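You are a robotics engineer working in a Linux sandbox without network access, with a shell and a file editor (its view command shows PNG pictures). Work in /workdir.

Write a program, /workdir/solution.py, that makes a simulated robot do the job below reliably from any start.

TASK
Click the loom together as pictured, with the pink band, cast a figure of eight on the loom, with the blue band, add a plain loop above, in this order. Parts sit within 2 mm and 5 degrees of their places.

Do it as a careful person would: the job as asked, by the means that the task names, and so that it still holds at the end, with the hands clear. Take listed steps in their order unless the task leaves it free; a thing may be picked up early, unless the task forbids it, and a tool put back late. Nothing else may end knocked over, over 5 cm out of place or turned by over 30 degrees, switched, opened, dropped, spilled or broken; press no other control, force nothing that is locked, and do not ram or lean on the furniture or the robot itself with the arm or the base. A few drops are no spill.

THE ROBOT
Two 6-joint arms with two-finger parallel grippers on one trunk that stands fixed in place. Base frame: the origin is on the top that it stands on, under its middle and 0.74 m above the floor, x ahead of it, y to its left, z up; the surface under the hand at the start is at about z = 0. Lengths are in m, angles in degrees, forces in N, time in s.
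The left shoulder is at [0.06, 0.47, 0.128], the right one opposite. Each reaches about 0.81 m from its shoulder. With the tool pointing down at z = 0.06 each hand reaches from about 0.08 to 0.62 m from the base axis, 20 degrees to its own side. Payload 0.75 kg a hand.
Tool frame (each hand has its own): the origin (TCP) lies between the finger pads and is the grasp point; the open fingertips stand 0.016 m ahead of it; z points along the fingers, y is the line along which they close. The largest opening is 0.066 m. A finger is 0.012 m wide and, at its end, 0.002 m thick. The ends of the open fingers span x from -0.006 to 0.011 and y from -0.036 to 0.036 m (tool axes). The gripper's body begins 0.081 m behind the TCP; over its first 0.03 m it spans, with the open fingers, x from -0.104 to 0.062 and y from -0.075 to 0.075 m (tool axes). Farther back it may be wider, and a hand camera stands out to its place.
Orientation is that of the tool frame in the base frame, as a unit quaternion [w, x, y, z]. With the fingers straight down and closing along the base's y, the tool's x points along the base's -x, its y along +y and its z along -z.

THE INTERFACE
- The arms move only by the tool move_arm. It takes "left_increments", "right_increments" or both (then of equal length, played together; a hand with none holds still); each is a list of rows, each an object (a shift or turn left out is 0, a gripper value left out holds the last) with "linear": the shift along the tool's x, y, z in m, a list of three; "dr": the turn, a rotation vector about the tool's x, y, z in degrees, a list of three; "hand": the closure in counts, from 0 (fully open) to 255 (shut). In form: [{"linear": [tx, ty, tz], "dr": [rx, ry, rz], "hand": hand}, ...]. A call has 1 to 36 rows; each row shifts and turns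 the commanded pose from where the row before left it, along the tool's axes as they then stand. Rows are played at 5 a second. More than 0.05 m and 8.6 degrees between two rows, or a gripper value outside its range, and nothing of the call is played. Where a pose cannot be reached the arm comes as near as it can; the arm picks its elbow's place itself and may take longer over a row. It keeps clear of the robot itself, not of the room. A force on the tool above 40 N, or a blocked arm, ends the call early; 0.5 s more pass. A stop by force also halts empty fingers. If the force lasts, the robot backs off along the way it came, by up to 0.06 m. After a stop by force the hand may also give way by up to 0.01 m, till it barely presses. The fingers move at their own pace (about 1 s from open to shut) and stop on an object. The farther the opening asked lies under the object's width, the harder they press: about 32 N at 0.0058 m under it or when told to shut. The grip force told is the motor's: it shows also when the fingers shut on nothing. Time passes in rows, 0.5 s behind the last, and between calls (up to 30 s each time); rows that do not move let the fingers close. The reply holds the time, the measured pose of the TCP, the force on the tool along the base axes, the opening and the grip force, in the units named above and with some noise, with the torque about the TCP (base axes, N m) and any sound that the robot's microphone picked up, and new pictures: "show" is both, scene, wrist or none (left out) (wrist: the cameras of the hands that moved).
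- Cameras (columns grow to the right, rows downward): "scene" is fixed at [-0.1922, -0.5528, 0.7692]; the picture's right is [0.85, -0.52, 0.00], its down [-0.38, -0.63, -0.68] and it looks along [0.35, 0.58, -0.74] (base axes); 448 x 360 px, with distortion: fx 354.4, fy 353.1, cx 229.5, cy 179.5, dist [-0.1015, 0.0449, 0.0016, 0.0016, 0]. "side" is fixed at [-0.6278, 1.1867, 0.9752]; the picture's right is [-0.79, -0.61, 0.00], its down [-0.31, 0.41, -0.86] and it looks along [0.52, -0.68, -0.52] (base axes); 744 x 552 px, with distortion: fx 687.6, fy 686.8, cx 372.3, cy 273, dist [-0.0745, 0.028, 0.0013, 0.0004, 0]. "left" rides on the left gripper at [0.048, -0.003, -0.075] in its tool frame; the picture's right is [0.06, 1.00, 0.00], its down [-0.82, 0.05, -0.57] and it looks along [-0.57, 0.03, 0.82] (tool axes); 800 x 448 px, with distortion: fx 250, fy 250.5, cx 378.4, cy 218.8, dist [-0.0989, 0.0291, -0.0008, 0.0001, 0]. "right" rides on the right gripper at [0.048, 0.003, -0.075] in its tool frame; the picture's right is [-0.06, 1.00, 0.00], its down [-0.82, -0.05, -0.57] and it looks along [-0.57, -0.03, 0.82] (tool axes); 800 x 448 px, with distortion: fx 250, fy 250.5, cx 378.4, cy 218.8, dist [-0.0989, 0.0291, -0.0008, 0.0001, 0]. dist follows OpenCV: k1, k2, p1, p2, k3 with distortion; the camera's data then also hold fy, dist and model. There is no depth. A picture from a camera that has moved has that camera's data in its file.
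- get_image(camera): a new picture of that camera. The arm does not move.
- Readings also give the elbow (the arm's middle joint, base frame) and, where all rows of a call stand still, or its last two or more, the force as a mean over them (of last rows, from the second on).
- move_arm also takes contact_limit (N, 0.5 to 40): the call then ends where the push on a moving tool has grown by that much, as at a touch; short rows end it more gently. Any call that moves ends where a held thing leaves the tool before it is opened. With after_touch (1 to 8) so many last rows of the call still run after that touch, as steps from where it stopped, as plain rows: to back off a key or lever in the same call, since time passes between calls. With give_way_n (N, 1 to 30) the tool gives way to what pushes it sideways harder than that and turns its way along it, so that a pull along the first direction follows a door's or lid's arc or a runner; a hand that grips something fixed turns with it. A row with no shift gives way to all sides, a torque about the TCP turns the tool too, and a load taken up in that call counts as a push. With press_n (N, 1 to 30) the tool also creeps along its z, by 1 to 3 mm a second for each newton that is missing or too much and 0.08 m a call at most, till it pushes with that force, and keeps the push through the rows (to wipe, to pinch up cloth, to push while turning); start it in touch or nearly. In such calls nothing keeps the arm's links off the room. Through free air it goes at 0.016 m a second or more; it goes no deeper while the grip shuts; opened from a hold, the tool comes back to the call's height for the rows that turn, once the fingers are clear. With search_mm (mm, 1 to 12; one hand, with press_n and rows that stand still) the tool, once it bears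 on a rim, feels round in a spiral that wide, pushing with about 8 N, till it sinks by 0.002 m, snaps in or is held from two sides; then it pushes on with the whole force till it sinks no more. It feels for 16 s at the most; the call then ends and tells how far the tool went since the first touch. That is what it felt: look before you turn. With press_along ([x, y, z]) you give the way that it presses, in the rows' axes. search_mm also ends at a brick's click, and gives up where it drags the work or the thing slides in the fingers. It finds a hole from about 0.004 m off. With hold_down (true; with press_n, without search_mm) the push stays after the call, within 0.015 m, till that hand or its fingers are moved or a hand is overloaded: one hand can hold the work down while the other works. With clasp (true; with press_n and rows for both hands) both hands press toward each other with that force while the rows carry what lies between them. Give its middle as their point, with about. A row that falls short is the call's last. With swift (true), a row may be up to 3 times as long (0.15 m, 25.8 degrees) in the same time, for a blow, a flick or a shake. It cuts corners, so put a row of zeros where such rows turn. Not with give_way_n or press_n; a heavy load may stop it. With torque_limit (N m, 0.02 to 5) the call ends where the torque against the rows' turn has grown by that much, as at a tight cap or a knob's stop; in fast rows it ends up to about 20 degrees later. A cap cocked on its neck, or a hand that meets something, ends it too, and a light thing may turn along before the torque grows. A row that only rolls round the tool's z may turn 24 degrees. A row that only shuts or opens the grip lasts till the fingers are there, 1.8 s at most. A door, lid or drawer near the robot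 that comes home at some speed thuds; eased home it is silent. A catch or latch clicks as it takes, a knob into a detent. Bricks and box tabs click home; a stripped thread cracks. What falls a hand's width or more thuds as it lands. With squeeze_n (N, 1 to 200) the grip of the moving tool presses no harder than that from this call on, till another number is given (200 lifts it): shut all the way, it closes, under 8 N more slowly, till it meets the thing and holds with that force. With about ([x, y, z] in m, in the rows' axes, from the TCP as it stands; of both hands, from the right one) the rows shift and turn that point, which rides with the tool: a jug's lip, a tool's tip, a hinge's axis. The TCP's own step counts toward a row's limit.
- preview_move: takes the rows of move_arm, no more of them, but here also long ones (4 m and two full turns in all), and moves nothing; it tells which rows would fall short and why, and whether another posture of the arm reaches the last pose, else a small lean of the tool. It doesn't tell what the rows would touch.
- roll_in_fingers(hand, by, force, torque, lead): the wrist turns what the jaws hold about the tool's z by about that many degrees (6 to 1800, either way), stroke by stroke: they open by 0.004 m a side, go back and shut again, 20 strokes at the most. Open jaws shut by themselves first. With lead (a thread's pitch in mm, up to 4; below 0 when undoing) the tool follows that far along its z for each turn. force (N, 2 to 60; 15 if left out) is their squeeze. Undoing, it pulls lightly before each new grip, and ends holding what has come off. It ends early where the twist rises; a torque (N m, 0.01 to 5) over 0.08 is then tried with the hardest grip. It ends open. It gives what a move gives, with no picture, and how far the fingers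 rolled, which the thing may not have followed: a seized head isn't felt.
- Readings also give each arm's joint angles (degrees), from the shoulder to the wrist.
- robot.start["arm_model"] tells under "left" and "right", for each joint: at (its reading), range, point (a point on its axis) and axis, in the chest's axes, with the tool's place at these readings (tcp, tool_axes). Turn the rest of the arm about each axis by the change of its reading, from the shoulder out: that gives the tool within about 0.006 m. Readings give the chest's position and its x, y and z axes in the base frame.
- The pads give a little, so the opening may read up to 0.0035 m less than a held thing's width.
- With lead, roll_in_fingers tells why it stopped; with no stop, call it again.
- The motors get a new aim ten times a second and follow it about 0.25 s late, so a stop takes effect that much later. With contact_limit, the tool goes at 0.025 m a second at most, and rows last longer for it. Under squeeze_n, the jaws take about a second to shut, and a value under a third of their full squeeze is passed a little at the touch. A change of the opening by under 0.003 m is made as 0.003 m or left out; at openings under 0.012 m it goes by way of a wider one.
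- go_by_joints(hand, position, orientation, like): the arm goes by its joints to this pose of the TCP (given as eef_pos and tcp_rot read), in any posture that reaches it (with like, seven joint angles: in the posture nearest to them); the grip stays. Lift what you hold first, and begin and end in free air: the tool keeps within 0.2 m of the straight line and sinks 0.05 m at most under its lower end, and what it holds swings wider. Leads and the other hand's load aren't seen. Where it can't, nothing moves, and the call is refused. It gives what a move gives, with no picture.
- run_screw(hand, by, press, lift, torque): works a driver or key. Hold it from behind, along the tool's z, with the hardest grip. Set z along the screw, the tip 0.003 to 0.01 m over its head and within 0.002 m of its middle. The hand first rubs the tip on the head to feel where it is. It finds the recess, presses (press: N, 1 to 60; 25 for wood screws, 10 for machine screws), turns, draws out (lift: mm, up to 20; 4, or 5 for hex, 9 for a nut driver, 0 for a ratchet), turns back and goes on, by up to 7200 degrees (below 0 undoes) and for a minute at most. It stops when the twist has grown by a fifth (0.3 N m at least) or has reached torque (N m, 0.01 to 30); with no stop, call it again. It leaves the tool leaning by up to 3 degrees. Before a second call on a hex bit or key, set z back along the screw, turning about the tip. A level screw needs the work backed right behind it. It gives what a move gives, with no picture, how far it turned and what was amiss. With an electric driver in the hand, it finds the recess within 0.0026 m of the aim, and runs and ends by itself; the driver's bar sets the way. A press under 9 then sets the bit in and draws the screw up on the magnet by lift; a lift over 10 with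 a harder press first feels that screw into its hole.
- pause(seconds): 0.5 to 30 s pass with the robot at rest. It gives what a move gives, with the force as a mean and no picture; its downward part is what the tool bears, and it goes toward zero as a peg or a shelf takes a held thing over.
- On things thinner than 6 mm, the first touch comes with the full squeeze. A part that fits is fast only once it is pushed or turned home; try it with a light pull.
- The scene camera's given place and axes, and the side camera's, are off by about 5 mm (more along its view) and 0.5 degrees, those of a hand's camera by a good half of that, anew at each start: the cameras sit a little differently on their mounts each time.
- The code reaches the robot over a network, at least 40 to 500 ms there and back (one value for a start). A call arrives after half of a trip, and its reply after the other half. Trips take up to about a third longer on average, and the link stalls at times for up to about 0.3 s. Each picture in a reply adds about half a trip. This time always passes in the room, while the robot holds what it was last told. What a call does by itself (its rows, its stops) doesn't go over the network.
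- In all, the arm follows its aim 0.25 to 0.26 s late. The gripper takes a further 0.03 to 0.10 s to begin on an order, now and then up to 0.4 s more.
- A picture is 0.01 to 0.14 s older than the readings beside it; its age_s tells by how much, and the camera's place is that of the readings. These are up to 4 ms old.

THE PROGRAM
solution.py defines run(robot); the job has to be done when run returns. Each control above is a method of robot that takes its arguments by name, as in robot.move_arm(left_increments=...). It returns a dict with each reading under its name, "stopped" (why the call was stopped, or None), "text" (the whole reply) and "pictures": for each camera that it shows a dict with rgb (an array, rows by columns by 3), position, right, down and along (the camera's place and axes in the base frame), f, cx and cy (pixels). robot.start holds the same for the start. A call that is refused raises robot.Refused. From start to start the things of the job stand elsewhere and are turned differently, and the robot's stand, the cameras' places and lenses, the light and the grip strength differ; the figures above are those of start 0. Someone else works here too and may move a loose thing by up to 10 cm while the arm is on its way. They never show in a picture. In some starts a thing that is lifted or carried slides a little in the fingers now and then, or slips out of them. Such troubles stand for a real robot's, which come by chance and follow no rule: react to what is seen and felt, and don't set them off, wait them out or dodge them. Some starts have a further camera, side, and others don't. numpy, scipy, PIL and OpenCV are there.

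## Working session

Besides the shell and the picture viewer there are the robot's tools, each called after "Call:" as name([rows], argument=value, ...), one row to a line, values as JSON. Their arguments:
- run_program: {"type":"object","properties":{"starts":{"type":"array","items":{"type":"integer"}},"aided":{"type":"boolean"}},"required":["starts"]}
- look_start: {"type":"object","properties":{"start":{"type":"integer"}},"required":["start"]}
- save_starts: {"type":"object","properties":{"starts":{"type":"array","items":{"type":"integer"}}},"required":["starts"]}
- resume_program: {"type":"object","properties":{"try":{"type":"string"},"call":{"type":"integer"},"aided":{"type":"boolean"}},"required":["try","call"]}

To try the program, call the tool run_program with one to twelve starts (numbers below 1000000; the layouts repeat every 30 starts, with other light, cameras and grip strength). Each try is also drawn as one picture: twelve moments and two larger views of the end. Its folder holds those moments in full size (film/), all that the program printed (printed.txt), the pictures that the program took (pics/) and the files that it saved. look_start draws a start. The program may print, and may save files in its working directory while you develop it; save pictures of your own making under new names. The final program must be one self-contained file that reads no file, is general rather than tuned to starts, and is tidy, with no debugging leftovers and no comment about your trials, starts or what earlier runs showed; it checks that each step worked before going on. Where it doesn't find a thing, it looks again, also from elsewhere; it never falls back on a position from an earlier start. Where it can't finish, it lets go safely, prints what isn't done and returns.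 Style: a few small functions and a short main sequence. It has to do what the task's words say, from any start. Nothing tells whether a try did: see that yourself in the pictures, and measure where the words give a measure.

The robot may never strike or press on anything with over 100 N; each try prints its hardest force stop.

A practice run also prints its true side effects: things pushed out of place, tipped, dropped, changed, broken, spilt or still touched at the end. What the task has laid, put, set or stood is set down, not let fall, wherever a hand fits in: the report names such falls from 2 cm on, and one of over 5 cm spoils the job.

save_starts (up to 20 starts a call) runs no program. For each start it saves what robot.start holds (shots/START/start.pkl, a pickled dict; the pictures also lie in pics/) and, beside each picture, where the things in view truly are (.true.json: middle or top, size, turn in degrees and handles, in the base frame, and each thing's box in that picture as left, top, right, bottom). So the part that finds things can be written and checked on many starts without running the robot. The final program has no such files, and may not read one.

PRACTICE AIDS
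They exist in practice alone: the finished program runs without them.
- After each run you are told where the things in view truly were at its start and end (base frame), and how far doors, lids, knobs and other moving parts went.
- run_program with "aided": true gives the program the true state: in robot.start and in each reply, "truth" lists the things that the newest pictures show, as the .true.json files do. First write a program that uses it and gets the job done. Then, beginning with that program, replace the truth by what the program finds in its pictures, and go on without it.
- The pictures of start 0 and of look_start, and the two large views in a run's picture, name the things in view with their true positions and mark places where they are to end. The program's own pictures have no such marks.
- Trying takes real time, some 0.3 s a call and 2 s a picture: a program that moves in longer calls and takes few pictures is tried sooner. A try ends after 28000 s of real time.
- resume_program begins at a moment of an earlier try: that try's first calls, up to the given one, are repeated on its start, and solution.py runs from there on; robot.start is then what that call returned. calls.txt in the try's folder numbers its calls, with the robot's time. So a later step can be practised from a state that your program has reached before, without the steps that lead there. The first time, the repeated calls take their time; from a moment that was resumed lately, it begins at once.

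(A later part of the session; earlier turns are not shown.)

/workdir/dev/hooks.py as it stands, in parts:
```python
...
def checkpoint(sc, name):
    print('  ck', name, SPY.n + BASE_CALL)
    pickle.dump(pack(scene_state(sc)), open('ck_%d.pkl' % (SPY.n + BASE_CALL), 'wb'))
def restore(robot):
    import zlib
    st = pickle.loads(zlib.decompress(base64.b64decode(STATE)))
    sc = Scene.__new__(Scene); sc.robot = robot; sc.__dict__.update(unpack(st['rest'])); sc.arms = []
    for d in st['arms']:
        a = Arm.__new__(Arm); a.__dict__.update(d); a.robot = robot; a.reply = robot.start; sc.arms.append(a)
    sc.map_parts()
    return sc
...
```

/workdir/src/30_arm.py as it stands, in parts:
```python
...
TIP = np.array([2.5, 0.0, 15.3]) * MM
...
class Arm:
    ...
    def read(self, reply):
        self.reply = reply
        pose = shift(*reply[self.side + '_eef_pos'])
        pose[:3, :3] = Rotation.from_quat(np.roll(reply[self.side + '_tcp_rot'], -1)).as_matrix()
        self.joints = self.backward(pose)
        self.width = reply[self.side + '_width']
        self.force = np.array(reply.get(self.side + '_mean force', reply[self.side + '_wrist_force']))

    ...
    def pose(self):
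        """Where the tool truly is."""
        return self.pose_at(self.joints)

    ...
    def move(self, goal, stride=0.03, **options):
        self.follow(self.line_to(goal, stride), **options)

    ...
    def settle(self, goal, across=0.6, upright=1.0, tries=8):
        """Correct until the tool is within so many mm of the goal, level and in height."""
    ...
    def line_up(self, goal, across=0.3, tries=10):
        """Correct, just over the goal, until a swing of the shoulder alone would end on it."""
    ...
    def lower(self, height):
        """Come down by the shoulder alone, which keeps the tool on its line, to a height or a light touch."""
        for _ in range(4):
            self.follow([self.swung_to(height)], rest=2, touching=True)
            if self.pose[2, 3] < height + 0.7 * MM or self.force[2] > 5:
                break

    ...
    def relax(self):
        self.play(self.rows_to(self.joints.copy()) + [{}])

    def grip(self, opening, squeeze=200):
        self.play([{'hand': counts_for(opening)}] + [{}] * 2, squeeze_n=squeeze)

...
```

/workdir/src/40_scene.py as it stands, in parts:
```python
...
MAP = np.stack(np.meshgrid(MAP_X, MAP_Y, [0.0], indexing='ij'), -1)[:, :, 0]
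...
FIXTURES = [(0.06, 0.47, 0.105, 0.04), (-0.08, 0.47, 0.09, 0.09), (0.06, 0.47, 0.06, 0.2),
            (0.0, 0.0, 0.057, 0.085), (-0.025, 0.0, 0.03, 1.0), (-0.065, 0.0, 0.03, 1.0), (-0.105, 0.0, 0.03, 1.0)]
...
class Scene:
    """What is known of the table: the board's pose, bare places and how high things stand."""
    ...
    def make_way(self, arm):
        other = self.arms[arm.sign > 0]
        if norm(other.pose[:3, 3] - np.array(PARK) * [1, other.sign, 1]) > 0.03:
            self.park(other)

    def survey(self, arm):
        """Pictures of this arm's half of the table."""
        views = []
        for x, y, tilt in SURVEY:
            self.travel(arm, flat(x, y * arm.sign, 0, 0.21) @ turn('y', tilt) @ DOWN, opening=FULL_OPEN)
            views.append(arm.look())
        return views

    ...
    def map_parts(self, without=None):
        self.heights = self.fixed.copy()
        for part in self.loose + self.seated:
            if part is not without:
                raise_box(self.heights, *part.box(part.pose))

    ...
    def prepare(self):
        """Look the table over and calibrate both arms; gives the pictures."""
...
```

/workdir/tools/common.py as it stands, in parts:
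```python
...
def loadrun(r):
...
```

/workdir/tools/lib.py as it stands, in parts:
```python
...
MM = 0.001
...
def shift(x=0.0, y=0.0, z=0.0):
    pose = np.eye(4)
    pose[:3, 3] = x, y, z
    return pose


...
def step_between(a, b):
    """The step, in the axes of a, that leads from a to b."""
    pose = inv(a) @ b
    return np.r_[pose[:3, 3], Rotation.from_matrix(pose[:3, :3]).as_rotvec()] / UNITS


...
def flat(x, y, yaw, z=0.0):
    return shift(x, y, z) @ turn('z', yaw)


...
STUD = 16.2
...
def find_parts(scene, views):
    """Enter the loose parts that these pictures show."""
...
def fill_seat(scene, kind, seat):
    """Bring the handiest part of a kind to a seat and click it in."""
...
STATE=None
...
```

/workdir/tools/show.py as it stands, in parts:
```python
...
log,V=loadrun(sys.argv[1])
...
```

```bash
cd /workdir && cat src/50_handling.py dev/m8.py dev/hooks.py tools/build.py tools/show.py
```

```text
# ---------------------------------------------------------------- the parts as they are handled

# The tool's pose on a part, the opening to come with, the width to expect and the squeeze.
Grip = namedtuple('Grip', 'pose opening width squeeze')


def reach_down(lean, yaw):
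    """The tool's pose round the lowest point of its fingertips, leaning about the line along which they close."""
    corner = TIP + [np.sign(lean) * 4 * MM, 0, 0]
    return turn('z', yaw) @ turn('y', -lean) @ DOWN @ shift(*-corner)


class Cross:
    """A cross piece; its frame is in the middle of its underside, x along it."""

    name = 'cross piece'
    home_grips = [Grip(shift(z=5.5 * MM) @ reach_down(0, yaw), 0.026, 0.013, 200) for yaw in (0, 180)]
    spare_grips = [Grip(shift(z=1.5 * MM) @ reach_down(lean, yaw + way), opening, width, 15)
                   for lean in (0, 30, -30) for way, opening, width in ((0, 0.024, 0.013), (90, 0.05, 0.039)) for yaw in (0, 180)]
    rests = [np.eye(4)]
    lead_in = 3 * MM

    def __init__(self, pose):
        self.pose = pose

    def box(self, pose):
        return pose, (0.022, 0.008), pose[2, 3] + 0.009

    def grips(self, pose):
        return self.home_grips + self.spare_grips

    def fit(self, view, guess, doubt):
        return fit_cross(view, guess, doubt)


class Bar:
    """A peg bar; its frame is in the middle of its underside, x along it and z along the pegs."""

    name = 'peg bar'
    home_grips = [Grip(shift(z=2 * MM) @ reach_down(0, yaw), 0.022, 0.008, 200) for yaw in (0, 180)]
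    # Round two neighbouring pegs, with the fingers' lowest point on the table as the bar lies.
    peg_grips = [Grip(inv(ON_ITS_SIDE) @ shift(along * MM, -4.5 * MM, 0.5 * MM) @ reach_down(lean, yaw), 0.034, 0.025, 15)
                 for along in (0, -20, 20, -40, 40) for lean, yaw in ((47, 90), (-42, -90), (0, 90), (0, -90))]
    rests = [np.eye(4), ON_ITS_SIDE]
    lead_in = 5 * MM

    def __init__(self, pose):
        self.pose = pose

    def box(self, pose):
        middle = flat(*carry(pose, [0, 0, PEG_TOP / 2 * MM])[:2], yaw_of(pose))
        return middle, (0.055, 0.005 if upright(pose) else 0.012), pose[2, 3] + (0.023 if upright(pose) else 0.005)

    def grips(self, pose):
        return self.home_grips if upright(pose) else self.peg_grips

    def fit(self, view, guess, doubt):
        pose, contrast = fit_bar(view, guess, doubt)
        view.count = contrast  #DBG
        return pose if contrast > 0.055 else None


def upright(pose):
    return pose[2, 2] > 0.7


def find_parts(scene, views):
    """Enter the loose parts that these pictures show."""
    scene.loose = []
    scene.map_parts()
    sightings = [(view, pose) for view in views for pose in spot_crosses(view)]
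    for view, pose in sorted(sightings, key=lambda sighting: norm((sighting[0].pose - sighting[1])[:3, 3])):
        if scene.height_at(pose[None, :3, 3])[0] < 0.012 and all(
                norm((pose - part.pose)[:2, 3]) > 0.014 for part in scene.loose):
            pose = fit_cross(view, pose, resting(pose, 4, 8), (6, 3, 2))
            scene.loose += [Cross(pose)] * (pose is not None)
    scene.map_parts()
    open_table = scene.table & ~ndimage.binary_dilation(scene.heights > 0)
    bars = []
    for score, cell, yaw in spot_combs(mapped(views, sparkle, 4.5 * MM), open_table, MAP_STEP):
        pose = flat(*MAP[cell][:2], yaw)
        if score > 0.1 and all((abs(step_between(bar, pose)[:2]) > [100, 16]).any() for bar in bars):
            bars.append(pose)
    scene.loose += [Bar(pose @ ON_ITS_SIDE) for pose in bars[:4]]
    scene.map_parts()


# ---------------------------------------------------------------- planning

def over(tool):
    """The pose from which a part is looked at before it is gripped."""
    return shift(z=0.03) @ tool @ shift(-0.01)


def can_hold(scene, arm, grip, pose, margin=2.0):
    """Whether the hand fits round a part at this pose, and can come and go."""
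    tool = pose @ grip.pose
    if not all(scene.allows(arm, place, margin=margin) for place in (tool, over(tool))):
        return False
    fingers = carry(tool, finger_points(grip.opening))
    return bool((scene.height_at(fingers) <= np.maximum(fingers[:, 2], 0)).all())


def holds(scene, part, pose, margin=2.0):
    return ((arm, grip) for grip in part.grips(pose) for arm in scene.arms if can_hold(scene, arm, grip, pose, margin))


def free_places(scene, part, rest):
    """Poses in which the part could rest on the open table, those near the board and between the arms first."""
    room = ndimage.distance_transform_edt(scene.table & (scene.heights == 0)) * MAP_STEP
    spots = MAP[::8, ::8][(room > 0.016)[::8, ::8] & (norm(MAP[::8, ::8], axis=-1) > 0.1)]
    spots = spots[np.argsort(norm(spots - scene.board[:3, 3] * [1, 0, 0], axis=1))][:400]
    for x, y, _ in spots:
        for yaw in range(0, 360, 30):
            middle, half, _ = part.box(flat(x, y, yaw) @ rest)
            if on_map(room, carry(middle, np.linspace(-1, 1, 9)[:, None] * [half[0], 0, 0])).min() > half[1] + 0.008:
                yield flat(x, y, yaw) @ rest


def plan(scene, part, seats):
    """How many moves take the part to one of these seats, and the first move's arm, grip and goal."""
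    scene.map_parts(without=part)
    ends = [(arm, grip, seat) for seat in seats for grip in part.home_grips for arm in scene.arms
            if scene.allows(arm, seat @ grip.pose) and scene.allows(arm, over(seat @ grip.pose))]
    ends.sort(key=lambda end: -ease(end[0], end[2] @ end[1].pose))

    def permitted(arm, grip, pose):
        return scene.permits(arm, [over(pose @ grip.pose), pose @ grip.pose])

    def moves(options, goals):
        return ((arm, grip, goal) for goal in goals for arm, grip in options if can_hold(scene, arm, grip, goal, 4))

    def finishes(pose, margin):
        return (end for end in ends if upright(pose) and can_hold(scene, *end[:2], pose, margin))

    for arm, grip, seat in finishes(part.pose, 2):
        if permitted(arm, grip, part.pose) and permitted(arm, grip, seat):
            return 1, (arm, grip, seat)
    first = list(islice((hold for hold in holds(scene, part, part.pose) if permitted(*hold, part.pose)), 4))
    stands = list(islice((place for place in free_places(scene, part, np.eye(4)) if any(finishes(place, 4))), 300))
    for move in moves(first, stands):
        if permitted(*move):
            return 2, move
    for rest in part.rests if first else []:
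        for move in moves(first, free_places(scene, part, rest)):
            if any(moves(list(islice(holds(scene, part, move[2], 4), 4)), stands[::3])) and permitted(*move):
                return 3, move
    raise Trouble('no way was found to bring a %s to its seat' % part.name)


def ease(arm, tool):
    """How comfortable a pose is: the arm not stretched and the wrist not wound up."""
    joints = arm.solve(tool)
    return min(joints[2], 70) - abs(joints[5]) / 30


# ---------------------------------------------------------------- handling

def resting(pose, across, spin):
    """The doubt about a part that rests on the table: it may only shift along it and spin."""
    up = abs(pose[2, :3]).round()
    return np.r_[across * (1 - up), spin * up] + 0.02


def rise(arm, height=0.03):
    goal = shift(z=height) @ arm.pose
    for _ in range(3):
        if arm.pose[2, 3] < goal[2, 3] - 0.005:
            arm.move(goal, stride=0.012)


def pick(scene, arm, part, grip):
    """Find the part again from close by, grip it and lift it; gives its pose in the tool's frame."""
    scene.travel(arm, over(part.pose @ grip.pose), opening=grip.opening)
    pose = part.fit(arm.look(), part.pose, resting(part.pose, 2, 3))
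    print('  located', VIEWS[-1].name, VIEWS[-1].count, None if pose is None else step_between(part.pose, pose))  #DBG
    if pose is None:
        raise Trouble('a %s is not where it was' % part.name)
    part.pose, tool = pose, pose @ grip.pose
    arm.move(shift(z=0.012) @ tool)
    arm.settle(shift(z=0.012) @ tool, 1.0, 3.0)
    arm.move(tool, stride=0.004, rest=1)
    arm.settle(tool, 0.9, 0.7)
    arm.grip(0, grip.squeeze)
    print('  gripped', arm.width, step_between(tool, arm.pose), arm.force)  #DBG
    if abs(arm.width - grip.width) > 0.003:
        raise Trouble('a %s was missed' % part.name)
    held = inv(arm.pose) @ pose
    held[1, 3] = inv(grip.pose)[1, 3]
    arm.look()  #DBG
    rise(arm, 0.025)
    return held


def let_go(arm, grip):
    arm.relax()
    arm.grip(grip.opening)
    rise(arm)


def put_down(scene, arm, part, grip, held, goal):
    tool = goal @ inv(held)
    scene.travel(arm, shift(z=0.025) @ tool)
    arm.look()  #DBG
    arm.move(shift(z=0.005) @ tool, stride=0.008, rest=1)
    arm.line_up(tool, 1.5, 3)
    arm.lower(tool[2, 3] - 1.0 * MM)
    print('  put', step_between(tool, arm.pose), arm.force)  #DBG
    arm.look()  #DBG
    part.pose = shift(*(arm.pose @ held - goal)[:2, 3]) @ goal
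    let_go(arm, grip)
    arm.look()  #DBG


def sight_board(scene, arm):
    """A picture, with the arm's calibration touched up so that it shows the board in its place."""
    view = arm.look()
    seen, _, count = fit_board(view, inv(scene.board) @ view.pose, [1.0] * 3 + [0.1] * 3, (8, 4, 3))
    if count > 60:
        arm.tweak = scene.board @ seen @ inv(view.pose) @ arm.tweak
        print('  tweak', count, (scene.board @ seen - view.pose)[:3, 3] / MM)  #DBG
        view.pose = scene.board @ seen
    return view


def click_in(scene, arm, part, grip, held, seat):
    """Line the part up with its seat and push it home."""
    scene.travel(arm, shift(z=0.028) @ seat @ inv(held))
    arm.move(shift(z=part.lead_in + 0.005) @ seat @ inv(held), stride=0.008)
    pose = part.fit(sight_board(scene, arm), arm.pose @ held, [2, 0.7, 0.6, 0.5, 1, 1.5])
    print('  in hand', VIEWS[-1].name, VIEWS[-1].count, None if pose is None else step_between(arm.pose @ held, pose))  #DBG
    if pose is None:
        raise Trouble('a %s was lost' % part.name)
    held = inv(arm.pose) @ pose
    tool = shift(z=part.lead_in) @ seat @ inv(held)
    arm.line_up(tool)
    checkpoint(scene, 'lined up')  #DBG
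    arm.look()  #DBG
    arm.lower(tool[2, 3])
    print('  landed', step_between(seat, arm.pose @ held), arm.force)  #DBG
    for force in range(4, 35, 3):
        snapped = arm.push(force)
        print('  push', force, step_between(seat, arm.pose @ held), arm.force)  #DBG
        if snapped:
            break
    let_go(arm, grip)
    pose = part.fit(sight_board(scene, arm), seat, [1, 1, 1, 0.5, 0.5, 1])
    print('  seated', snapped, VIEWS[-1].name, VIEWS[-1].count, None if pose is None else step_between(seat, pose))  #DBG
    if not snapped:
        raise Trouble('a %s did not snap in' % part.name)
    part.pose = seat
    scene.loose.remove(part)
    scene.seated.append(part)


def fill_seat(scene, kind, seat):
    """Bring the handiest part of a kind to a seat and click it in."""
    seats = [seat, seat @ turn('z', 180)]
    for _ in range(6):
        plans = []
        for part in scene.loose:
            if isinstance(part, kind):
                try:
                    plans.append((*plan(scene, part, seats), part))
                except Trouble:
                    pass
        count, (arm, grip, goal), part = min(plans, key=lambda entry: entry[0])
        print(kind.name, count, arm.side, part.pose[:2, 3] / MM, '->', goal[:2, 3] / MM, np.round(yaw_of(goal)), 'tilt', np.round(np.degrees(np.arccos(-(part.pose @ grip.pose)[2, 2]))))  #DBG
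        scene.map_parts(without=part)
        scene.make_way(arm)
        held = pick(scene, arm, part, grip)
        if count == 1:
            return click_in(scene, arm, part, grip, held, goal)
        put_down(scene, arm, part, grip, held, goal)
        checkpoint(scene, 'put down')  #DBG

SEAT_Z = 13.6
def run(robot):
    if STATE: sc = restore(robot); refix(sc)
    else:
        sc = Scene(robot); views = sc.prepare(); find_parts(sc, views[:12]); checkpoint(sc, 'prepared')
    print([(p.name[0], p.pose[:2, 3] * 1e3) for p in sc.loose])
    seats = [(Cross, flat(0, y * MM, 0, SEAT_Z * MM)) for y in (90, 30, -30, -90)] + [(Bar, flat(x * MM, y * MM, 90, SEAT_Z * MM)) for x in (STUD, -STUD) for y in (60, -60)]
    for kind, seat in seats[len(sc.seated):]:
        fill_seat(sc, kind, sc.board @ seat); checkpoint(sc, 'seated')
def refix(sc):
    """old checkpoint: redo the fixtures"""
    sc.fixed[(MAP[..., 0] < 0.07) & (abs(MAP[..., 1]) < 0.1)] = 0
    for x, y, radius, top in FIXTURES: sc.fixed[np.hypot(MAP[..., 0] - x, abs(MAP[..., 1]) - y) < radius] = top
    sc.map_parts()

# ================= dev hooks
import pickle, time, copy, traceback, base64
np.set_printoptions(precision=2, suppress=True, linewidth=200)
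TRACE = []; VIEWS = []; CALLS = []; EXTRA = {}; TRUTH = []
class Spy:
    def __init__(s, r): s.r = r; s.start = r.start; s.Refused = r.Refused; s.n = 0; s.pics = {}; s.t = 0
    def __getattr__(s, k):
        f = getattr(s.r, k)
        def g(**kw):
            o = f(**kw); s.n += 1; s.t = o.get('t', s.t)
            if 'truth' in o: s.truth = o['truth']; TRUTH.append((s.n, o['truth']))
            for c in o.get('pictures', {}): s.pics[c] = s.pics.get(c, 0) + 1
            CALLS.append((k, kw, {a: b for a, b in o.items() if a not in ('pictures',)}))
            if o.get('stopped') or 'sound' in o.get('text', '') or 'heard' in o.get('text', ''):
                print('   [call %d t=%s]' % (s.n, s.t), o.get('stopped'), [l for l in o['text'].split('\n') if 'sound' in l or 'heard' in l])
            return o
        return g
def note_view(v):
    v.name = '%s%d' % (v.arm.side[0], SPY.pics[v.arm.side]); v.call = SPY.n
    VIEWS.append(v)
    if len(VIEWS) > 60: VIEWS[-60].rgb = VIEWS[-60].rgb if getattr(VIEWS[-60], 'keep', 0) or len(VIEWS) < 100 else None
def note_calibration(scene, sights, views):
    EXTRA['sights'] = [(v.name, own, seen, w) for v, own, seen, w in sights]
def arm_state(a): return {k: v for k, v in a.__dict__.items() if k not in ('robot', 'reply')}
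def scene_state(sc): return dict(arms=[arm_state(a) for a in sc.arms], rest={k: v for k, v in sc.__dict__.items() if k not in ('robot', 'arms')})
def pack(st):
    r = st['rest']; r.pop('heights'); r['fixed'] = np.float16(r['fixed'])
    for k in ('loose', 'seated'): r[k] = [(type(p).__name__, p.__dict__) for p in r[k]]
    return st
def unpack(r):
    r['fixed'] = r['heights'] = np.float64(r['fixed'])
    for k in ('loose', 'seated'):
        L = []
        for n, d in r[k]:
            p = globals()[n].__new__(globals()[n]); p.__dict__.update(d); L.append(p)
        r[k] = L
    return r
def checkpoint(sc, name):
    print('  ck', name, SPY.n + BASE_CALL)
    pickle.dump(pack(scene_state(sc)), open('ck_%d.pkl' % (SPY.n + BASE_CALL), 'wb'))
def restore(robot):
    import zlib
    st = pickle.loads(zlib.decompress(base64.b64decode(STATE)))
    sc = Scene.__new__(Scene); sc.robot = robot; sc.__dict__.update(unpack(st['rest'])); sc.arms = []
    for d in st['arms']:
        a = Arm.__new__(Arm); a.__dict__.update(d); a.robot = robot; a.reply = robot.start; sc.arms.append(a)
    sc.map_parts()
    return sc
_run = globals().get("run")
def run(robot):
    global SPY
    SPY = Spy(robot); t0 = time.process_time()
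    try: _run(SPY)
    except BaseException: traceback.print_exc(file=__import__('sys').stdout); print('CRASH')
    vs = [dict({k: x for k, x in v.__dict__.items() if k not in ('rgb', 'arm', 'free', 'last') and not k.startswith('_')}, arm=arm_state(v.arm)) for v in VIEWS]
    pickle.dump(dict(trace=TRACE, views=vs, calls=CALLS, extra=EXTRA, truth=TRUTH), open('log.pkl', 'wb'))
    print('cpu %.0f' % (time.process_time() - t0))
import sys,glob,re,base64,zlib
# build.py final | build.py dev [mainfile] [checkpoint.pkl]
mode=sys.argv[1]
parts=sorted(glob.glob('/workdir/src/*.py'))
main=sys.argv[2] if len(sys.argv)>2 and sys.argv[2]!='-' else None
s=''.join(open(p).read() for p in parts)
if mode=='final':
    s=''.join(l for l in s.splitlines(True) if '#DBG' not in l)
    s=re.sub(r'\n{4,}','\n\n\n',s).rstrip()+'\n'
else:
    if main: s+='\n'+open(main).read()
    s+=open('/workdir/dev/hooks.py').read()
    if len(sys.argv)>3:
        s+="\nSTATE=%r\nBASE_CALL=%d\n"%(base64.b64encode(zlib.compress(open(sys.argv[3],'rb').read())).decode(),int(re.findall(r'ck_(\d+)',sys.argv[3])[0]))
    else: s+="\nSTATE=None\nBASE_CALL=0\n"
compile(s,'solution.py','exec')
open('/workdir/solution.py' if mode!='lib' else '/workdir/tools/lib.py','w').write(s)
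"""show.py run name1,name2.. [half] [scale] [ncol]: crops round the fingertips"""
from common import *
log,V=loadrun(sys.argv[1])
names=list(V) if sys.argv[2]=='all' else sys.argv[2].split(',')
half=eval(sys.argv[3]) if len(sys.argv)>3 else 80
scale=float(sys.argv[4]) if len(sys.argv)>4 else 2.5
n=int(sys.argv[5]) if len(sys.argv)>5 else 4
ims=[]
for k in names:
    v=V[k]; c=v.project(np.array([0.003,0,0.019]),v.arm.mount)
    ims.append(crop(v,c,half,scale) if half else v.rgb[::-1,::-1])
save('a',tile(ims,n,names))
```

Call:
resume_program(try="018_start0", call=152, aided=true)

```text
start 0: the program ran to its end; ended at 299 s after 17 calls; force stops 0; side effects: none; picture: runs/020_start0/film.png
truly, at the start (base frame, m): cross piece middle [0.259, -0.112, 0.005], turned -147.0 degrees; cross piece middle [0.063, -0.325, 0.005], turned 63.0 degrees; cross piece middle [0.353, -0.039, 0.005], turned -43.0 degrees; cross piece middle [0.254, -0.192, 0.005], turned 102.0 degrees; peg bar middle [0.09, 0.2, 0.004], turned 172.0 degrees; peg bar middle [0.325, 0.124, 0.004], turned -117.0 degrees; peg bar middle [0.196, 0.273, 0.004], turned -77.0 degrees; peg bar middle [0.254, 0.211, 0.004], turned 84.0 degrees; loom board middle [0.185, -0.03, 0.009], turned -90.0 degrees; cast-on chart middle [0.449, -0.25, 0.089], turned -90.0 degrees; leaflet middle [0.505, 0.191, 0.133], turned -93.0 degrees
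truly, at the end (base frame, m): cross piece middle [0.185, 0.06, 0.019], turned 90.0 degrees; cross piece middle [0.155, -0.311, 0.005], turned 55.0 degrees; cross piece middle [0.185, -0.06, 0.019], turned -90.0 degrees; cross piece middle [0.185, 0.0, 0.019], turned -90.0 degrees; peg bar middle [0.09, 0.2, 0.004], turned 172.0 degrees; peg bar middle [0.325, 0.124, 0.004], turned -117.0 degrees; peg bar middle [0.196, 0.273, 0.004], turned -77.0 degrees; peg bar middle [0.254, 0.211, 0.004], turned 84.0 degrees; pink band middle [0.295, -0.004, 0.015]; loom board middle [0.185, -0.03, 0.009], turned -90.0 degrees; blue band middle [0.295, -0.056, 0.015]; cast-on chart middle [0.449, -0.25, 0.089], turned -90.0 degrees; leaflet middle [0.505, 0.191, 0.133], turned -93.0 degrees
[('c', array([  61.37, -321.75])), ('p', array([ 86.4 , 190.61])), ('p', array([205.16, 276.78])), ('p', array([332.34, 120.96])), ('p', array([240.56, 213.2 ]))]
cross piece 2 right [  61.37 -321.75] -> [112.   4.] 90.0 tilt 30.0
  located r1 0 None
Traceback (most recent call last):
  File "solution.py", line 1219, in run
    try: _run(SPY)
         ~~~~^^^^^
  File "solution.py", line 1160, in run
    fill_seat(sc, kind, sc.board @ seat); checkpoint(sc, 'seated')
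    ~~~~~~~~~^^^^^^^^^^^^^^^^^^^^^^^^^^^
  File "solution.py", line 1145, in fill_seat
    held = pick(scene, arm, part, grip)
  File "solution.py", line 1052, in pick
    raise Trouble('a %s is not where it was' % part.name)
<run_path>.Trouble: a cross piece is not where it was
CRASH
cpu 1
```

```bash
cd /workdir && cat tools/common.py && ls runs tools
```

```text
import sys, pickle, glob, json, os
sys.path.insert(0, '/workdir/tools')
import numpy as np, cv2
import lib
from lib import *
np.set_printoptions(precision=2, suppress=True, linewidth=200)
def rundir(r):
    return '/workdir/runs/' + r if os.path.isdir('/workdir/runs/' + r) else sorted(glob.glob('/workdir/runs/%s*' % r))[-1]
def loadrun(r):
    d = rundir(r)
    log = pickle.load(open(d + '/log.pkl', 'rb'))
    pics = {s[0]: [f for f in sorted(glob.glob(d + '/pics/*_%s.png' % s), key=lambda f: int(os.path.basename(f).split('_')[0])) if not os.path.basename(f).startswith('000_')] for s in ('left', 'right')}
    views = {}
    for st in log['views']:
        v = View.__new__(View); v.__dict__.update(st)
        a = Arm.__new__(Arm); a.__dict__.update(st['arm']); v.arm = a
        v.file = pics[v.name[0]][int(v.name[1:]) - 1]
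        v.rgb = cv2.imread(v.file)[..., ::-1].astype(np.float32)
        views[v.name] = v
    return log, views
def loadck(r, n=None):
    d = rundir(r)
    fs = sorted(glob.glob(d + '/ck_*.pkl'), key=lambda f: int(f.split('_')[-1][:-4]))
    st = pickle.load(open(fs[-1] if n is None else (d + '/ck_%d.pkl' % n if n > 20 else fs[n]), 'rb'))
    sc = Scene.__new__(Scene); sc.loose = []; sc.seated = []; sc.__dict__.update(unpack(st['rest']) if 'fixed' in st['rest'] else st['rest']); sc.arms = []
    for x in st['arms']:
        a = Arm.__new__(Arm); a.__dict__.update(x); sc.arms.append(a)
    return sc
def ortho(v, frame, x0, x1, y0, y1, z, res, pose=None):
    X, Y = np.meshgrid(np.arange(x1, x0, -res), np.arange(y1, y0, -res), indexing='ij')
    uv = np.float32(v.project(carry(frame, np.stack([X, Y, X * 0 + z], -1)), pose))
    return cv2.remap(v.rgb, uv[..., 0], uv[..., 1], cv2.INTER_CUBIC)
def save(name, im):
    cv2.imwrite('/workdir/v/' + name + '.png', np.clip(im, 0, 255).astype(np.uint8)[..., ::-1] if im.ndim == 3 else np.clip(im, 0, 255).astype(np.uint8))
def tile(ims, n, labels=None):
    ims = [np.ascontiguousarray(np.clip(i if i.ndim == 3 else np.dstack([i] * 3), 0, 255).astype(np.uint8)) for i in ims]
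    if labels is not None:
        for i, l in zip(ims, labels): cv2.putText(i, str(l), (3, 13), 0, 0.45, (255, 0, 0), 1)
    H = max(i.shape[0] for i in ims) + 2; W = max(i.shape[1] for i in ims) + 2
    ims = [cv2.copyMakeBorder(i, 0, H - i.shape[0], 0, W - i.shape[1], 0) for i in ims]
    while len(ims) % n: ims.append(ims[0] * 0)
    return np.vstack([np.hstack(ims[i:i + n]) for i in range(0, len(ims), n)])
def crop(v, centre, half, scale, pts=None, pose=None, rot=True):
    """crop round a 3D point (or pixel), enlarged, with 3D points drawn"""
    c = v.project(np.array(centre, float), pose) if len(centre) == 3 else np.array(centre, float)
    hx, hy = (half, half) if np.isscalar(half) else half
    M = np.array([[scale, 0, (hx - c[0]) * scale], [0, scale, (hy - c[1]) * scale]], float)
    im = np.clip(cv2.warpAffine(v.rgb, M, (int(2 * hx * scale), int(2 * hy * scale)), flags=cv2.INTER_CUBIC), 0, 255).astype(np.uint8)
    if pts is not None:
        for p in v.project(np.array(pts, float), pose):
            q = M @ np.r_[p, 1]; cv2.circle(im, (int(round(q[0] * 16)), int(round(q[1] * 16))), 16, (0, 255, 0), -1, cv2.LINE_AA, 4)
    return np.ascontiguousarray(im[::-1, ::-1]) if rot else im
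def recal(r):
    """re-run the calibration of a run offline; gives scene and views sharing its arms"""
    log, V = loadrun(r); sc = loadck(r, 0)
    for a in sc.arms:
        a.offsets = np.zeros(6); a.stand = np.eye(4)
    A = {a.side: a for a in sc.arms}
    for v in V.values(): v.arm = A[v.arm.side]
    n = max(i for i, v in enumerate(V.values()) if v.name in [s[0] for s in log['extra']['sights']])
    views = list(V.values())[:n + 1]
    for v in V.values(): v.pose = v.arm.pose_at(v.joints) @ v.arm.mount
    sc.calibrate(views)
    for v in V.values(): v.pose = v.arm.pose_at(v.joints) @ v.arm.mount
    return log, V, sc, views
RUNS = ['013_start0'] + ['014_start%d' % i for i in (1, 3, 9, 12, 14, 17, 21, 25)]
def cached(r):
    f = '/workdir/v/cal_%s.pkl' % r
    if not os.path.exists(f):
        log, V, sc, views = recal(r)
        for v in V.values(): v.rgb = np.uint8(v.rgb)
        pickle.dump((log, V, sc, views), open(f, 'wb'))
    log, V, sc, views = pickle.load(open(f, 'rb'))
    for v in V.values(): v.rgb = np.float32(v.rgb)
    sc.loose = []; sc.seated = []
    return log, V, sc, views
runs:
002_start1
004_start0
005_start0
006_start0
007_start0
007_start17
008_start0
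009_start0
009_start7
010_start7
011_start7
012_start7
013_start0
014_start1
014_start12
014_start14
014_start17
014_start21
014_start25
014_start3
014_start9
015_start0
015_start9
016_start0
017_start0
018_start0
019_start0
020_start0

tools:
base0.py
build.py
common.py
grid.py
kin.py
lib.py
mont.py
show.py
survey.py
t1.py
t10.py
t11.py
t12.py
t13.py
t14.py
t15.py
t16.py
t17.py
t18.py
t19.py
t2.py
t20.py
t21.py
t22.py
t23.py
t24.py
t25.py
t26.py
t27.py
t28.py
t29.py
t3.py
t30.py
t31.py
t32.py
t33.py
t34.py
t35.py
t4.py
t5.py
t6.py
t7.py
t8.py
t9.py
truth.py
vis0.py
```

```bash
cd /workdir && python3 tools/show.py 020_start0 all 0 1 1 && cat runs/020_start0/calls.txt | tail -20; grep -n "truly, at the end" -r runs/018_start0/* | head -2; ls runs/018_start0 | head -30
```

```text
150 284.9 s move_arm
151 286.6 s move_arm
152 287.4 s move_arm
153 287.6 s preview_move
154 287.6 s preview_move
155 287.7 s preview_move
156 287.8 s preview_move
157 287.9 s preview_move
158 287.9 s preview_move
159 288.0 s preview_move
160 288.1 s preview_move
161 288.1 s preview_move
162 288.2 s preview_move
163 288.3 s preview_move
164 288.4 s preview_move
165 288.4 s preview_move
166 288.8 s preview_move
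167 296.6 s move_arm
168 297.8 s move_arm
169 298.6 s move_arm
calls.txt
ck_111.pkl
ck_123.pkl
ck_138.pkl
ck_152.pkl
ck_65.pkl
ck_81.pkl
ck_96.pkl
film
film.png
log.pkl
pics
printed.txt
solution.py
```

View /workdir/v/a.png

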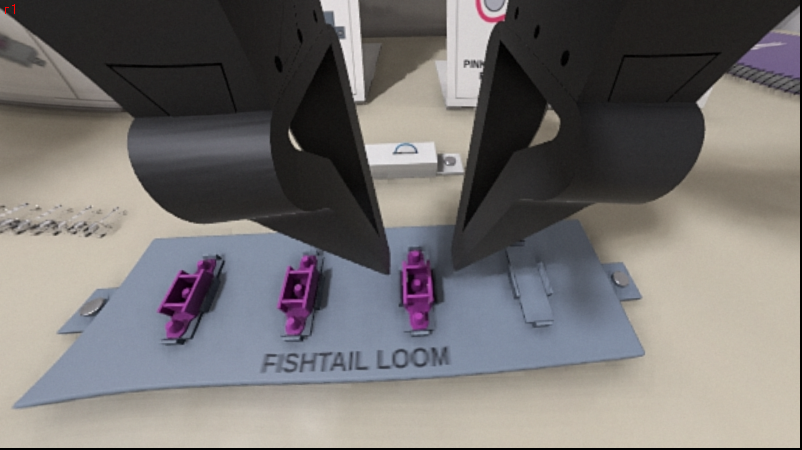

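```bash
cd /workdir && ls runs/020_start0/pics | tail -12; ls runs/020_start0/pics | wc -l; ls runs/019_start0/pics | tail -5; cat runs/020_start0/calls.txt | head -5
```

```text
185_right.json
185_right.png
202_right.json
202_right.png
4
184_right.json
184_right.png
1 3.6 s move_arm
2 7.4 s move_arm
3 9.6 s move_arm
4 10.3 s move_arm
5 13.6 s move_arm
```

```bash
cd /workdir && python3 - <<'E'
import re
s=open('tools/common.py').read()
s=s.replace("    views = {}\n    for st in log['views']:","    for k in pics:\n        n = sum(st['name'][0] == k for st in log['views'])\n        if log['views'] and len(pics[k]) > n and log.get('resumed', True): pics[k] = pics[k][len(pics[k]) - max([int(st['name'][1:]) for st in log['views'] if st['name'][0] == k] or [0]):]\n    views = {}\n    for st in log['views']:")
open('tools/common.py','w').write(s)
E
python3 tools/build.py lib; python3 tools/show.py 020_start0 all 0 1 1
```

```text
(no output)
```

View /workdir/v/a.png

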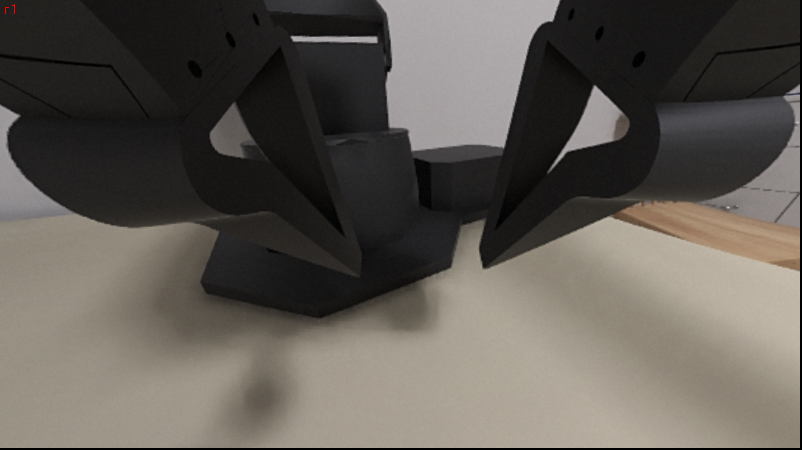

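```bash
cd /workdir && cat > dev/m8.py <<'E'

SEAT_Z = 13.6
def look_again(scene):
    views = []
    for arm in scene.arms:
        scene.make_way(arm)
        views += scene.survey(arm)
    find_parts(scene, views)
    print([(p.name[0], p.pose[:2, 3] * 1e3) for p in scene.loose])
def run(robot):
    if STATE: sc = restore(robot); refix(sc)
    else:
        sc = Scene(robot); views = sc.prepare(); find_parts(sc, views[:12]); checkpoint(sc, 'prepared')
    print([(p.name[0], p.pose[:2, 3] * 1e3) for p in sc.loose])
    seats = [(Cross, flat(0, y * MM, 0, SEAT_Z * MM)) for y in (90, 30, -30, -90)] + [(Bar, flat(x * MM, y * MM, 90, SEAT_Z * MM)) for x in (STUD, -STUD) for y in (60, -60)]
    for kind, seat in seats[len(sc.seated):]:
        for _ in range(2):
            try:
                fill_seat(sc, kind, sc.board @ seat); checkpoint(sc, 'seated'); break
            except Trouble as t:
                print('TROUBLE', t)
                if 'not where' not in str(t): return
                look_again(sc); checkpoint(sc, 'looked')
        else: return
def refix(sc):
    """old checkpoint: redo the fixtures"""
    sc.fixed[(MAP[..., 0] < 0.07) & (abs(MAP[..., 1]) < 0.1)] = 0
    for x, y, radius, top in FIXTURES: sc.fixed[np.hypot(MAP[..., 0] - x, abs(MAP[..., 1]) - y) < radius] = top
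    sc.map_parts()
E
python3 tools/build.py dev dev/m8.py runs/018_start0/ck_152.pkl
```

```text
(no output)
```

Call:
resume_program(try="018_start0", call=152, aided=true)

```text
start 0: the program ran to its end; ended at 425 s after 92 calls; force stops 1, the hardest at 45 N; side effects: none; picture: runs/021_start0/film.png
truly, at the start (base frame, m): cross piece middle [0.259, -0.112, 0.005], turned -147.0 degrees; cross piece middle [0.063, -0.325, 0.005], turned 63.0 degrees; cross piece middle [0.353, -0.039, 0.005], turned -43.0 degrees; cross piece middle [0.254, -0.192, 0.005], turned 102.0 degrees; peg bar middle [0.09, 0.2, 0.004], turned 172.0 degrees; peg bar middle [0.325, 0.124, 0.004], turned -117.0 degrees; peg bar middle [0.196, 0.273, 0.004], turned -77.0 degrees; peg bar middle [0.254, 0.211, 0.004], turned 84.0 degrees; loom board middle [0.185, -0.03, 0.009], turned -90.0 degrees; cast-on chart middle [0.449, -0.25, 0.089], turned -90.0 degrees; leaflet middle [0.505, 0.191, 0.133], turned -93.0 degrees
truly, at the end (base frame, m): cross piece middle [0.185, 0.06, 0.019], turned 90.0 degrees; cross piece middle [0.185, -0.12, 0.019], turned -90.0 degrees; cross piece middle [0.185, -0.06, 0.019], turned -90.0 degrees; cross piece middle [0.185, 0.0, 0.019], turned -90.0 degrees; peg bar middle [0.09, 0.2, 0.004], turned 172.0 degrees; peg bar middle [0.325, 0.124, 0.004], turned -117.0 degrees; peg bar middle [0.196, 0.273, 0.004], turned -77.0 degrees; peg bar middle [0.254, 0.211, 0.004], turned 84.0 degrees; loom board middle [0.185, -0.03, 0.009], turned -90.0 degrees; cast-on chart middle [0.449, -0.25, 0.089], turned -90.0 degrees; notebook middle [0.485, -0.59, 0.007], turned -82.0 degrees; leaflet middle [0.505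, 0.191, 0.133], turned -93.0 degrees
[('c', array([  61.37, -321.75])), ('p', array([ 86.4 , 190.61])), ('p', array([205.16, 276.78])), ('p', array([332.34, 120.96])), ('p', array([240.56, 213.2 ]))]
cross piece 2 right [  61.37 -321.75] -> [112.   4.] 90.0 tilt 30.0
  located r1 0 None
TROUBLE a cross piece is not where it was
[('c', array([ 153.47, -308.  ])), ('p', array([ 86.4 , 190.61])), ('p', array([205.33, 276.  ])), ('p', array([332.34, 120.96])), ('p', array([240.56, 213.2 ]))]
  ck looked 196
cross piece 1 right [ 153.47 -308.  ] -> [ 183.48 -117.73] -0.0 tilt 0.0
  located r8 220 [-0.29  0.88 -0.   -0.    0.    0.1 ]
  gripped 0.0128 [ 0.03 -0.54 -0.68  0.27 -0.31 -0.02] [ 0.44  1.95 -0.72]
  tweak 177 [ 0.2   0.08 -0.23]
  in hand r10 113 [-0.19  0.08 -0.64 -0.13  0.33 -0.05]
  ck lined up 211
  landed [ 0.01  0.12  3.07  0.14  0.19 -0.04] [ 0.9   2.28 -1.19]
  push 4 [ 0.81  0.94  3.34  0.49  0.06 -0.04] [ 0.61  2.31 -1.22]
  push 7 [ 1.18  1.16  3.32  0.6  -0.06 -0.05] [ 0.48  1.74 -0.47]
  push 10 [-0.11 -0.37  1.42  0.35 -0.07 -0.18] [0.58 1.65 0.84]
  push 13 [-0.19 -0.38  0.82  0.35 -0.07 -0.07] [0.72 3.32 4.29]
  push 16 [-0.29 -0.07  0.15  0.58  0.04 -0.19] [ 1.2   2.07 16.4 ]
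  push 19 [-0.29 -0.07  0.15  0.58  0.04 -0.19] [ 0.57  0.87 18.12]
   [call 68 t=398.0] None ['heard: snap']
  push 22 [-0.07 -0.08 -0.65  0.58  0.03 -0.2 ] [ 0.74  0.98 17.33]
  tweak 239 [ 0.06  0.14 -0.06]
  seated True r12 225 [-0.12  0.24 -0.05 -0.42  0.93 -0.32]
  ck seated 224
peg bar 2 left [ 86.4  190.61] -> [112.   4.] -90.0 tilt 47.0
  located l7 0.2759191267940436 [-1.69 -0.    1.69 -0.    0.49  0.  ]
   [call 92 t=425.1] stopped in row 2 (left hand): the force on the tool passed its limit at 45 N (the readings are from after the stop); the commanded pose is now the measured one []
TROUBLE the left arm was stopped
cpu 9
```

```bash
cd /workdir && python3 - <<'E'
import sys; sys.path.insert(0,'tools')
from common import *
log,V=loadrun('021_start0')
for k,kw,o in log['calls'][-7:]:
    rows=kw.get('left_increments',kw.get('right_increments'))
    print(k,len(rows),o.get('left_eef_pos'),o.get('left_wrist_force'),o.get('left_joint angles'),o.get('stopped'))
    if len(rows)<8: print([ (np.round(np.array(r.get('linear',[0,0,0]))*1e3,1).tolist(),np.round(r.get('dr',[0,0,0]),1).tolist()) for r in rows])
print(list(V))
for t in log['trace'][-6:]: print(t)
E
python3 tools/show.py 021_start0 l7 0 1 1
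```

```text
move_arm 2 [0.1016, 0.2149, 0.0293] [-1.6, 2.1, 0.6] [63.9, -13.3, 0.0, 167.3, 126.6, 27.7, -148.8] None
[([3.7, 1.7, 4.3], [0.3, 1.3, -0.8]), ([0.0, 0.0, 0.0], [0, 0, 0])]
move_arm 2 [0.1009, 0.2123, 0.0336] [2.8, 0.0, -3.3] [64.7, -14.1, 0.0, 167.3, 127.7, 27.6, -149.7] None
[([-6.3, -1.7, -3.9], [-0.2, -1.7, 1.2]), ([0.0, 0.0, 0.0], [0, 0, 0])]
move_arm 2 [0.1018, 0.2149, 0.03] [-2.4, 1.3, 2.1] [63.6, -13.4, 0.0, 167.3, 125.5, 27.9, -148.6] None
[([7.6, 0.2, 2.9], [0.5, 1.6, -1.0]), ([0.0, 0.0, 0.0], [0, 0, 0])]
move_arm 2 [0.1014, 0.2127, 0.0322] [-0.4, 0.3, 0.5] [63.7, -13.4, 0.0, 167.2, 126.5, 28.6, -149.3] None
[([-4.9, 0.0, -1.2], [-0.1, -1.2, 0.4]), ([0.0, 0.0, 0.0], [0, 0, 0])]
move_arm 2 [0.1022, 0.2135, 0.031] [1.4, 0.6, -1.8] [63.9, -13.5, 0.0, 167.2, 126.8, 27.9, -149.3] None
[([1.5, 1.1, -0.2], [-0.2, 0.4, -0.2]), ([0.0, 0.0, 0.0], [0, 0, 0])]
move_arm 6 [0.1022, 0.2146, 0.0203] [-0.3, 13.1, 17.0] [64.0, -9.2, 0.0, 168.0, 134.2, 31.0, -158.0] None
[([8.1, -2.3, 2.0], [0.4, 1.1, -0.2]), ([2.3, -0.4, 1.9], [0.0, 0.1, 0.2]), ([2.3, 0.2, 1.8], [-0.1, 0.1, 0.1]), ([2.3, 0.2, 1.8], [-0.1, 0.1, 0.1]), ([1.2, 0.2, 0.9], [-0.0, 0.0, 0.0]), ([0.0, 0.0, 0.0], [0, 0, 0])]
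move_arm 2 [0.1032, 0.2136, 0.0206] [-0.6, 0.4, 1.2] [63.7, -8.9, 0.0, 168.0, 134.5, 31.6, -158.9] stopped in row 2 (left hand): the force on the tool passed its limit at 45 N (the readings are from after the stop); the commanded pose is now the measured one
[([-4.6, 3.5, 2.4], [-0.3, -0.4, 0.0]), ([0.0, 0.0, 0.0], [0, 0, 0])]
['r1', 'l1', 'l2', 'l3', 'l4', 'l5', 'l6', 'r2', 'r3', 'r4', 'r5', 'r6', 'r7', 'r8', 'r9', 'r10', 'r11', 'r12', 'l7']
('left', array([  63.47,  -13.56,  167.31,  125.25,   27.94, -148.38]), array([  63.66,  -13.56,  167.31,  126.08,   28.47, -149.2 ]), array([  63.7 ,  -13.58,  167.28,  126.36,   28.52, -149.03]), array([ 1.,  0.,  0.,  1.,  1., -1.]), None, 1)
('settle', 5, array([-0.46, -1.14,  0.84]), array([ 0.28, -0.47, -0.2 ]))
('left', array([  63.7 ,  -13.58,  167.28,  126.36,   28.52, -149.03]), array([  63.41,  -13.58,  167.28,  125.66,   28.06, -148.63]), array([  63.82,  -13.55,  167.27,  126.6 ,   27.97, -149.11]), array([-1.,  0.,  0., -1., -1.,  1.]), None, 1)
('settle', 6, array([ 0.44, -0.41, -0.31]), array([-0.01, -0.04, -0.25]))
('left', array([  63.82,  -13.55,  167.27,  126.6 ,   27.97, -149.11]), array([  64.07,   -7.77,  168.35,  134.51,   31.36, -158.38]), array([  64.05,   -9.27,  168.06,  134.31,   31.05, -158.06]), array([ 1.,  1.,  1.,  1.,  1., -1.]), None, 5)
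('settle', 0, array([-0.36,  0.41,  1.33]), array([-0.09, -0.19,  0.14]))
```

View /workdir/v/a.png

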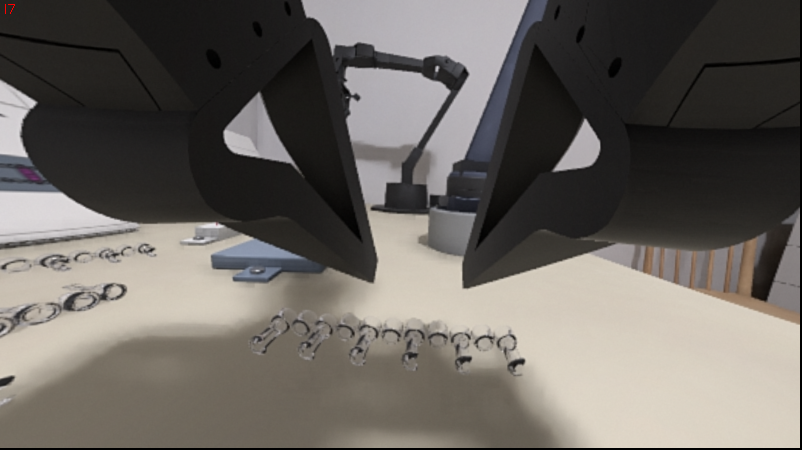

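View /workdir/runs/021_start0/film.png

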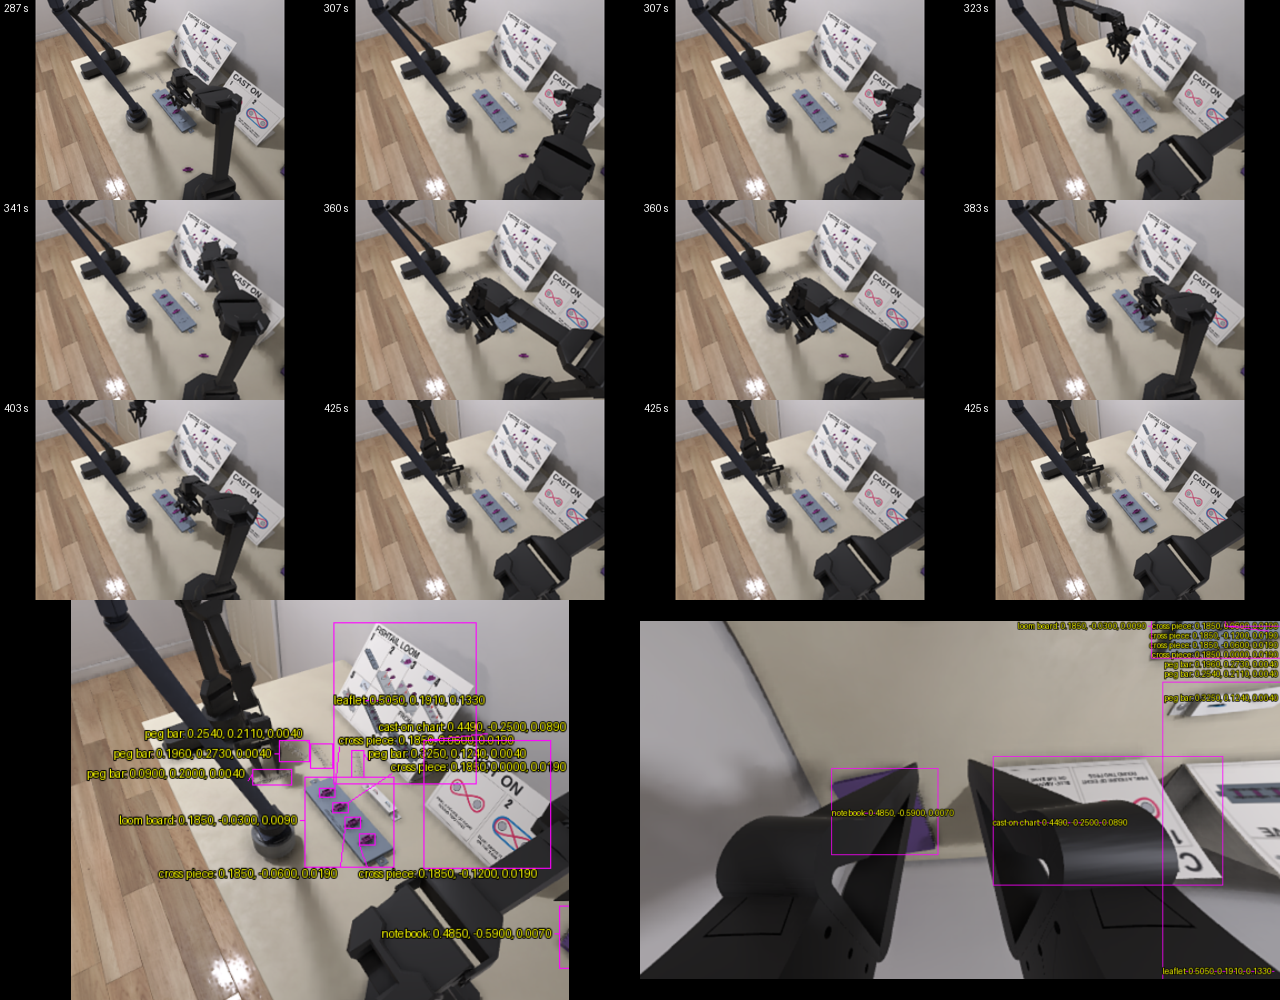

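```bash
cd /workdir && python3 - <<'E'
s=open('src/50_handling.py').read()
s=s.replace("""    arm.move(shift(z=0.012) @ tool)
    arm.settle(shift(z=0.012) @ tool, 1.0, 3.0)
    arm.move(tool, stride=0.004, rest=1)
    arm.settle(tool, 0.9, 0.7)
    arm.grip(0, grip.squeeze)
""","""    arm.move(shift(z=0.014) @ tool)
    arm.settle(shift(z=0.014) @ tool, 1.5, 3.0, 3)
    arm.move(shift(z=0.005) @ tool, stride=0.004, rest=1)
    arm.line_up(tool, 0.9, 6)
    arm.lower(tool[2, 3])
    print('  down', step_between(tool, arm.pose), (arm.pose - tool)[2, 3] / MM, arm.force)  #DBG
    if arm.force[2] > 5:
        arm.relax()
    arm.grip(0, grip.squeeze)
""")
s=s.replace("corner = TIP + [np.sign(lean) * 4 * MM, 0, 0]","corner = TIP + np.array([(lean != 0) + 4.5 * np.sign(lean), 0, 0]) * MM")
open('src/50_handling.py','w').write(s)
E
python3 tools/build.py dev dev/m8.py runs/021_start0/ck_224.pkl
```

```text
(no output)
```

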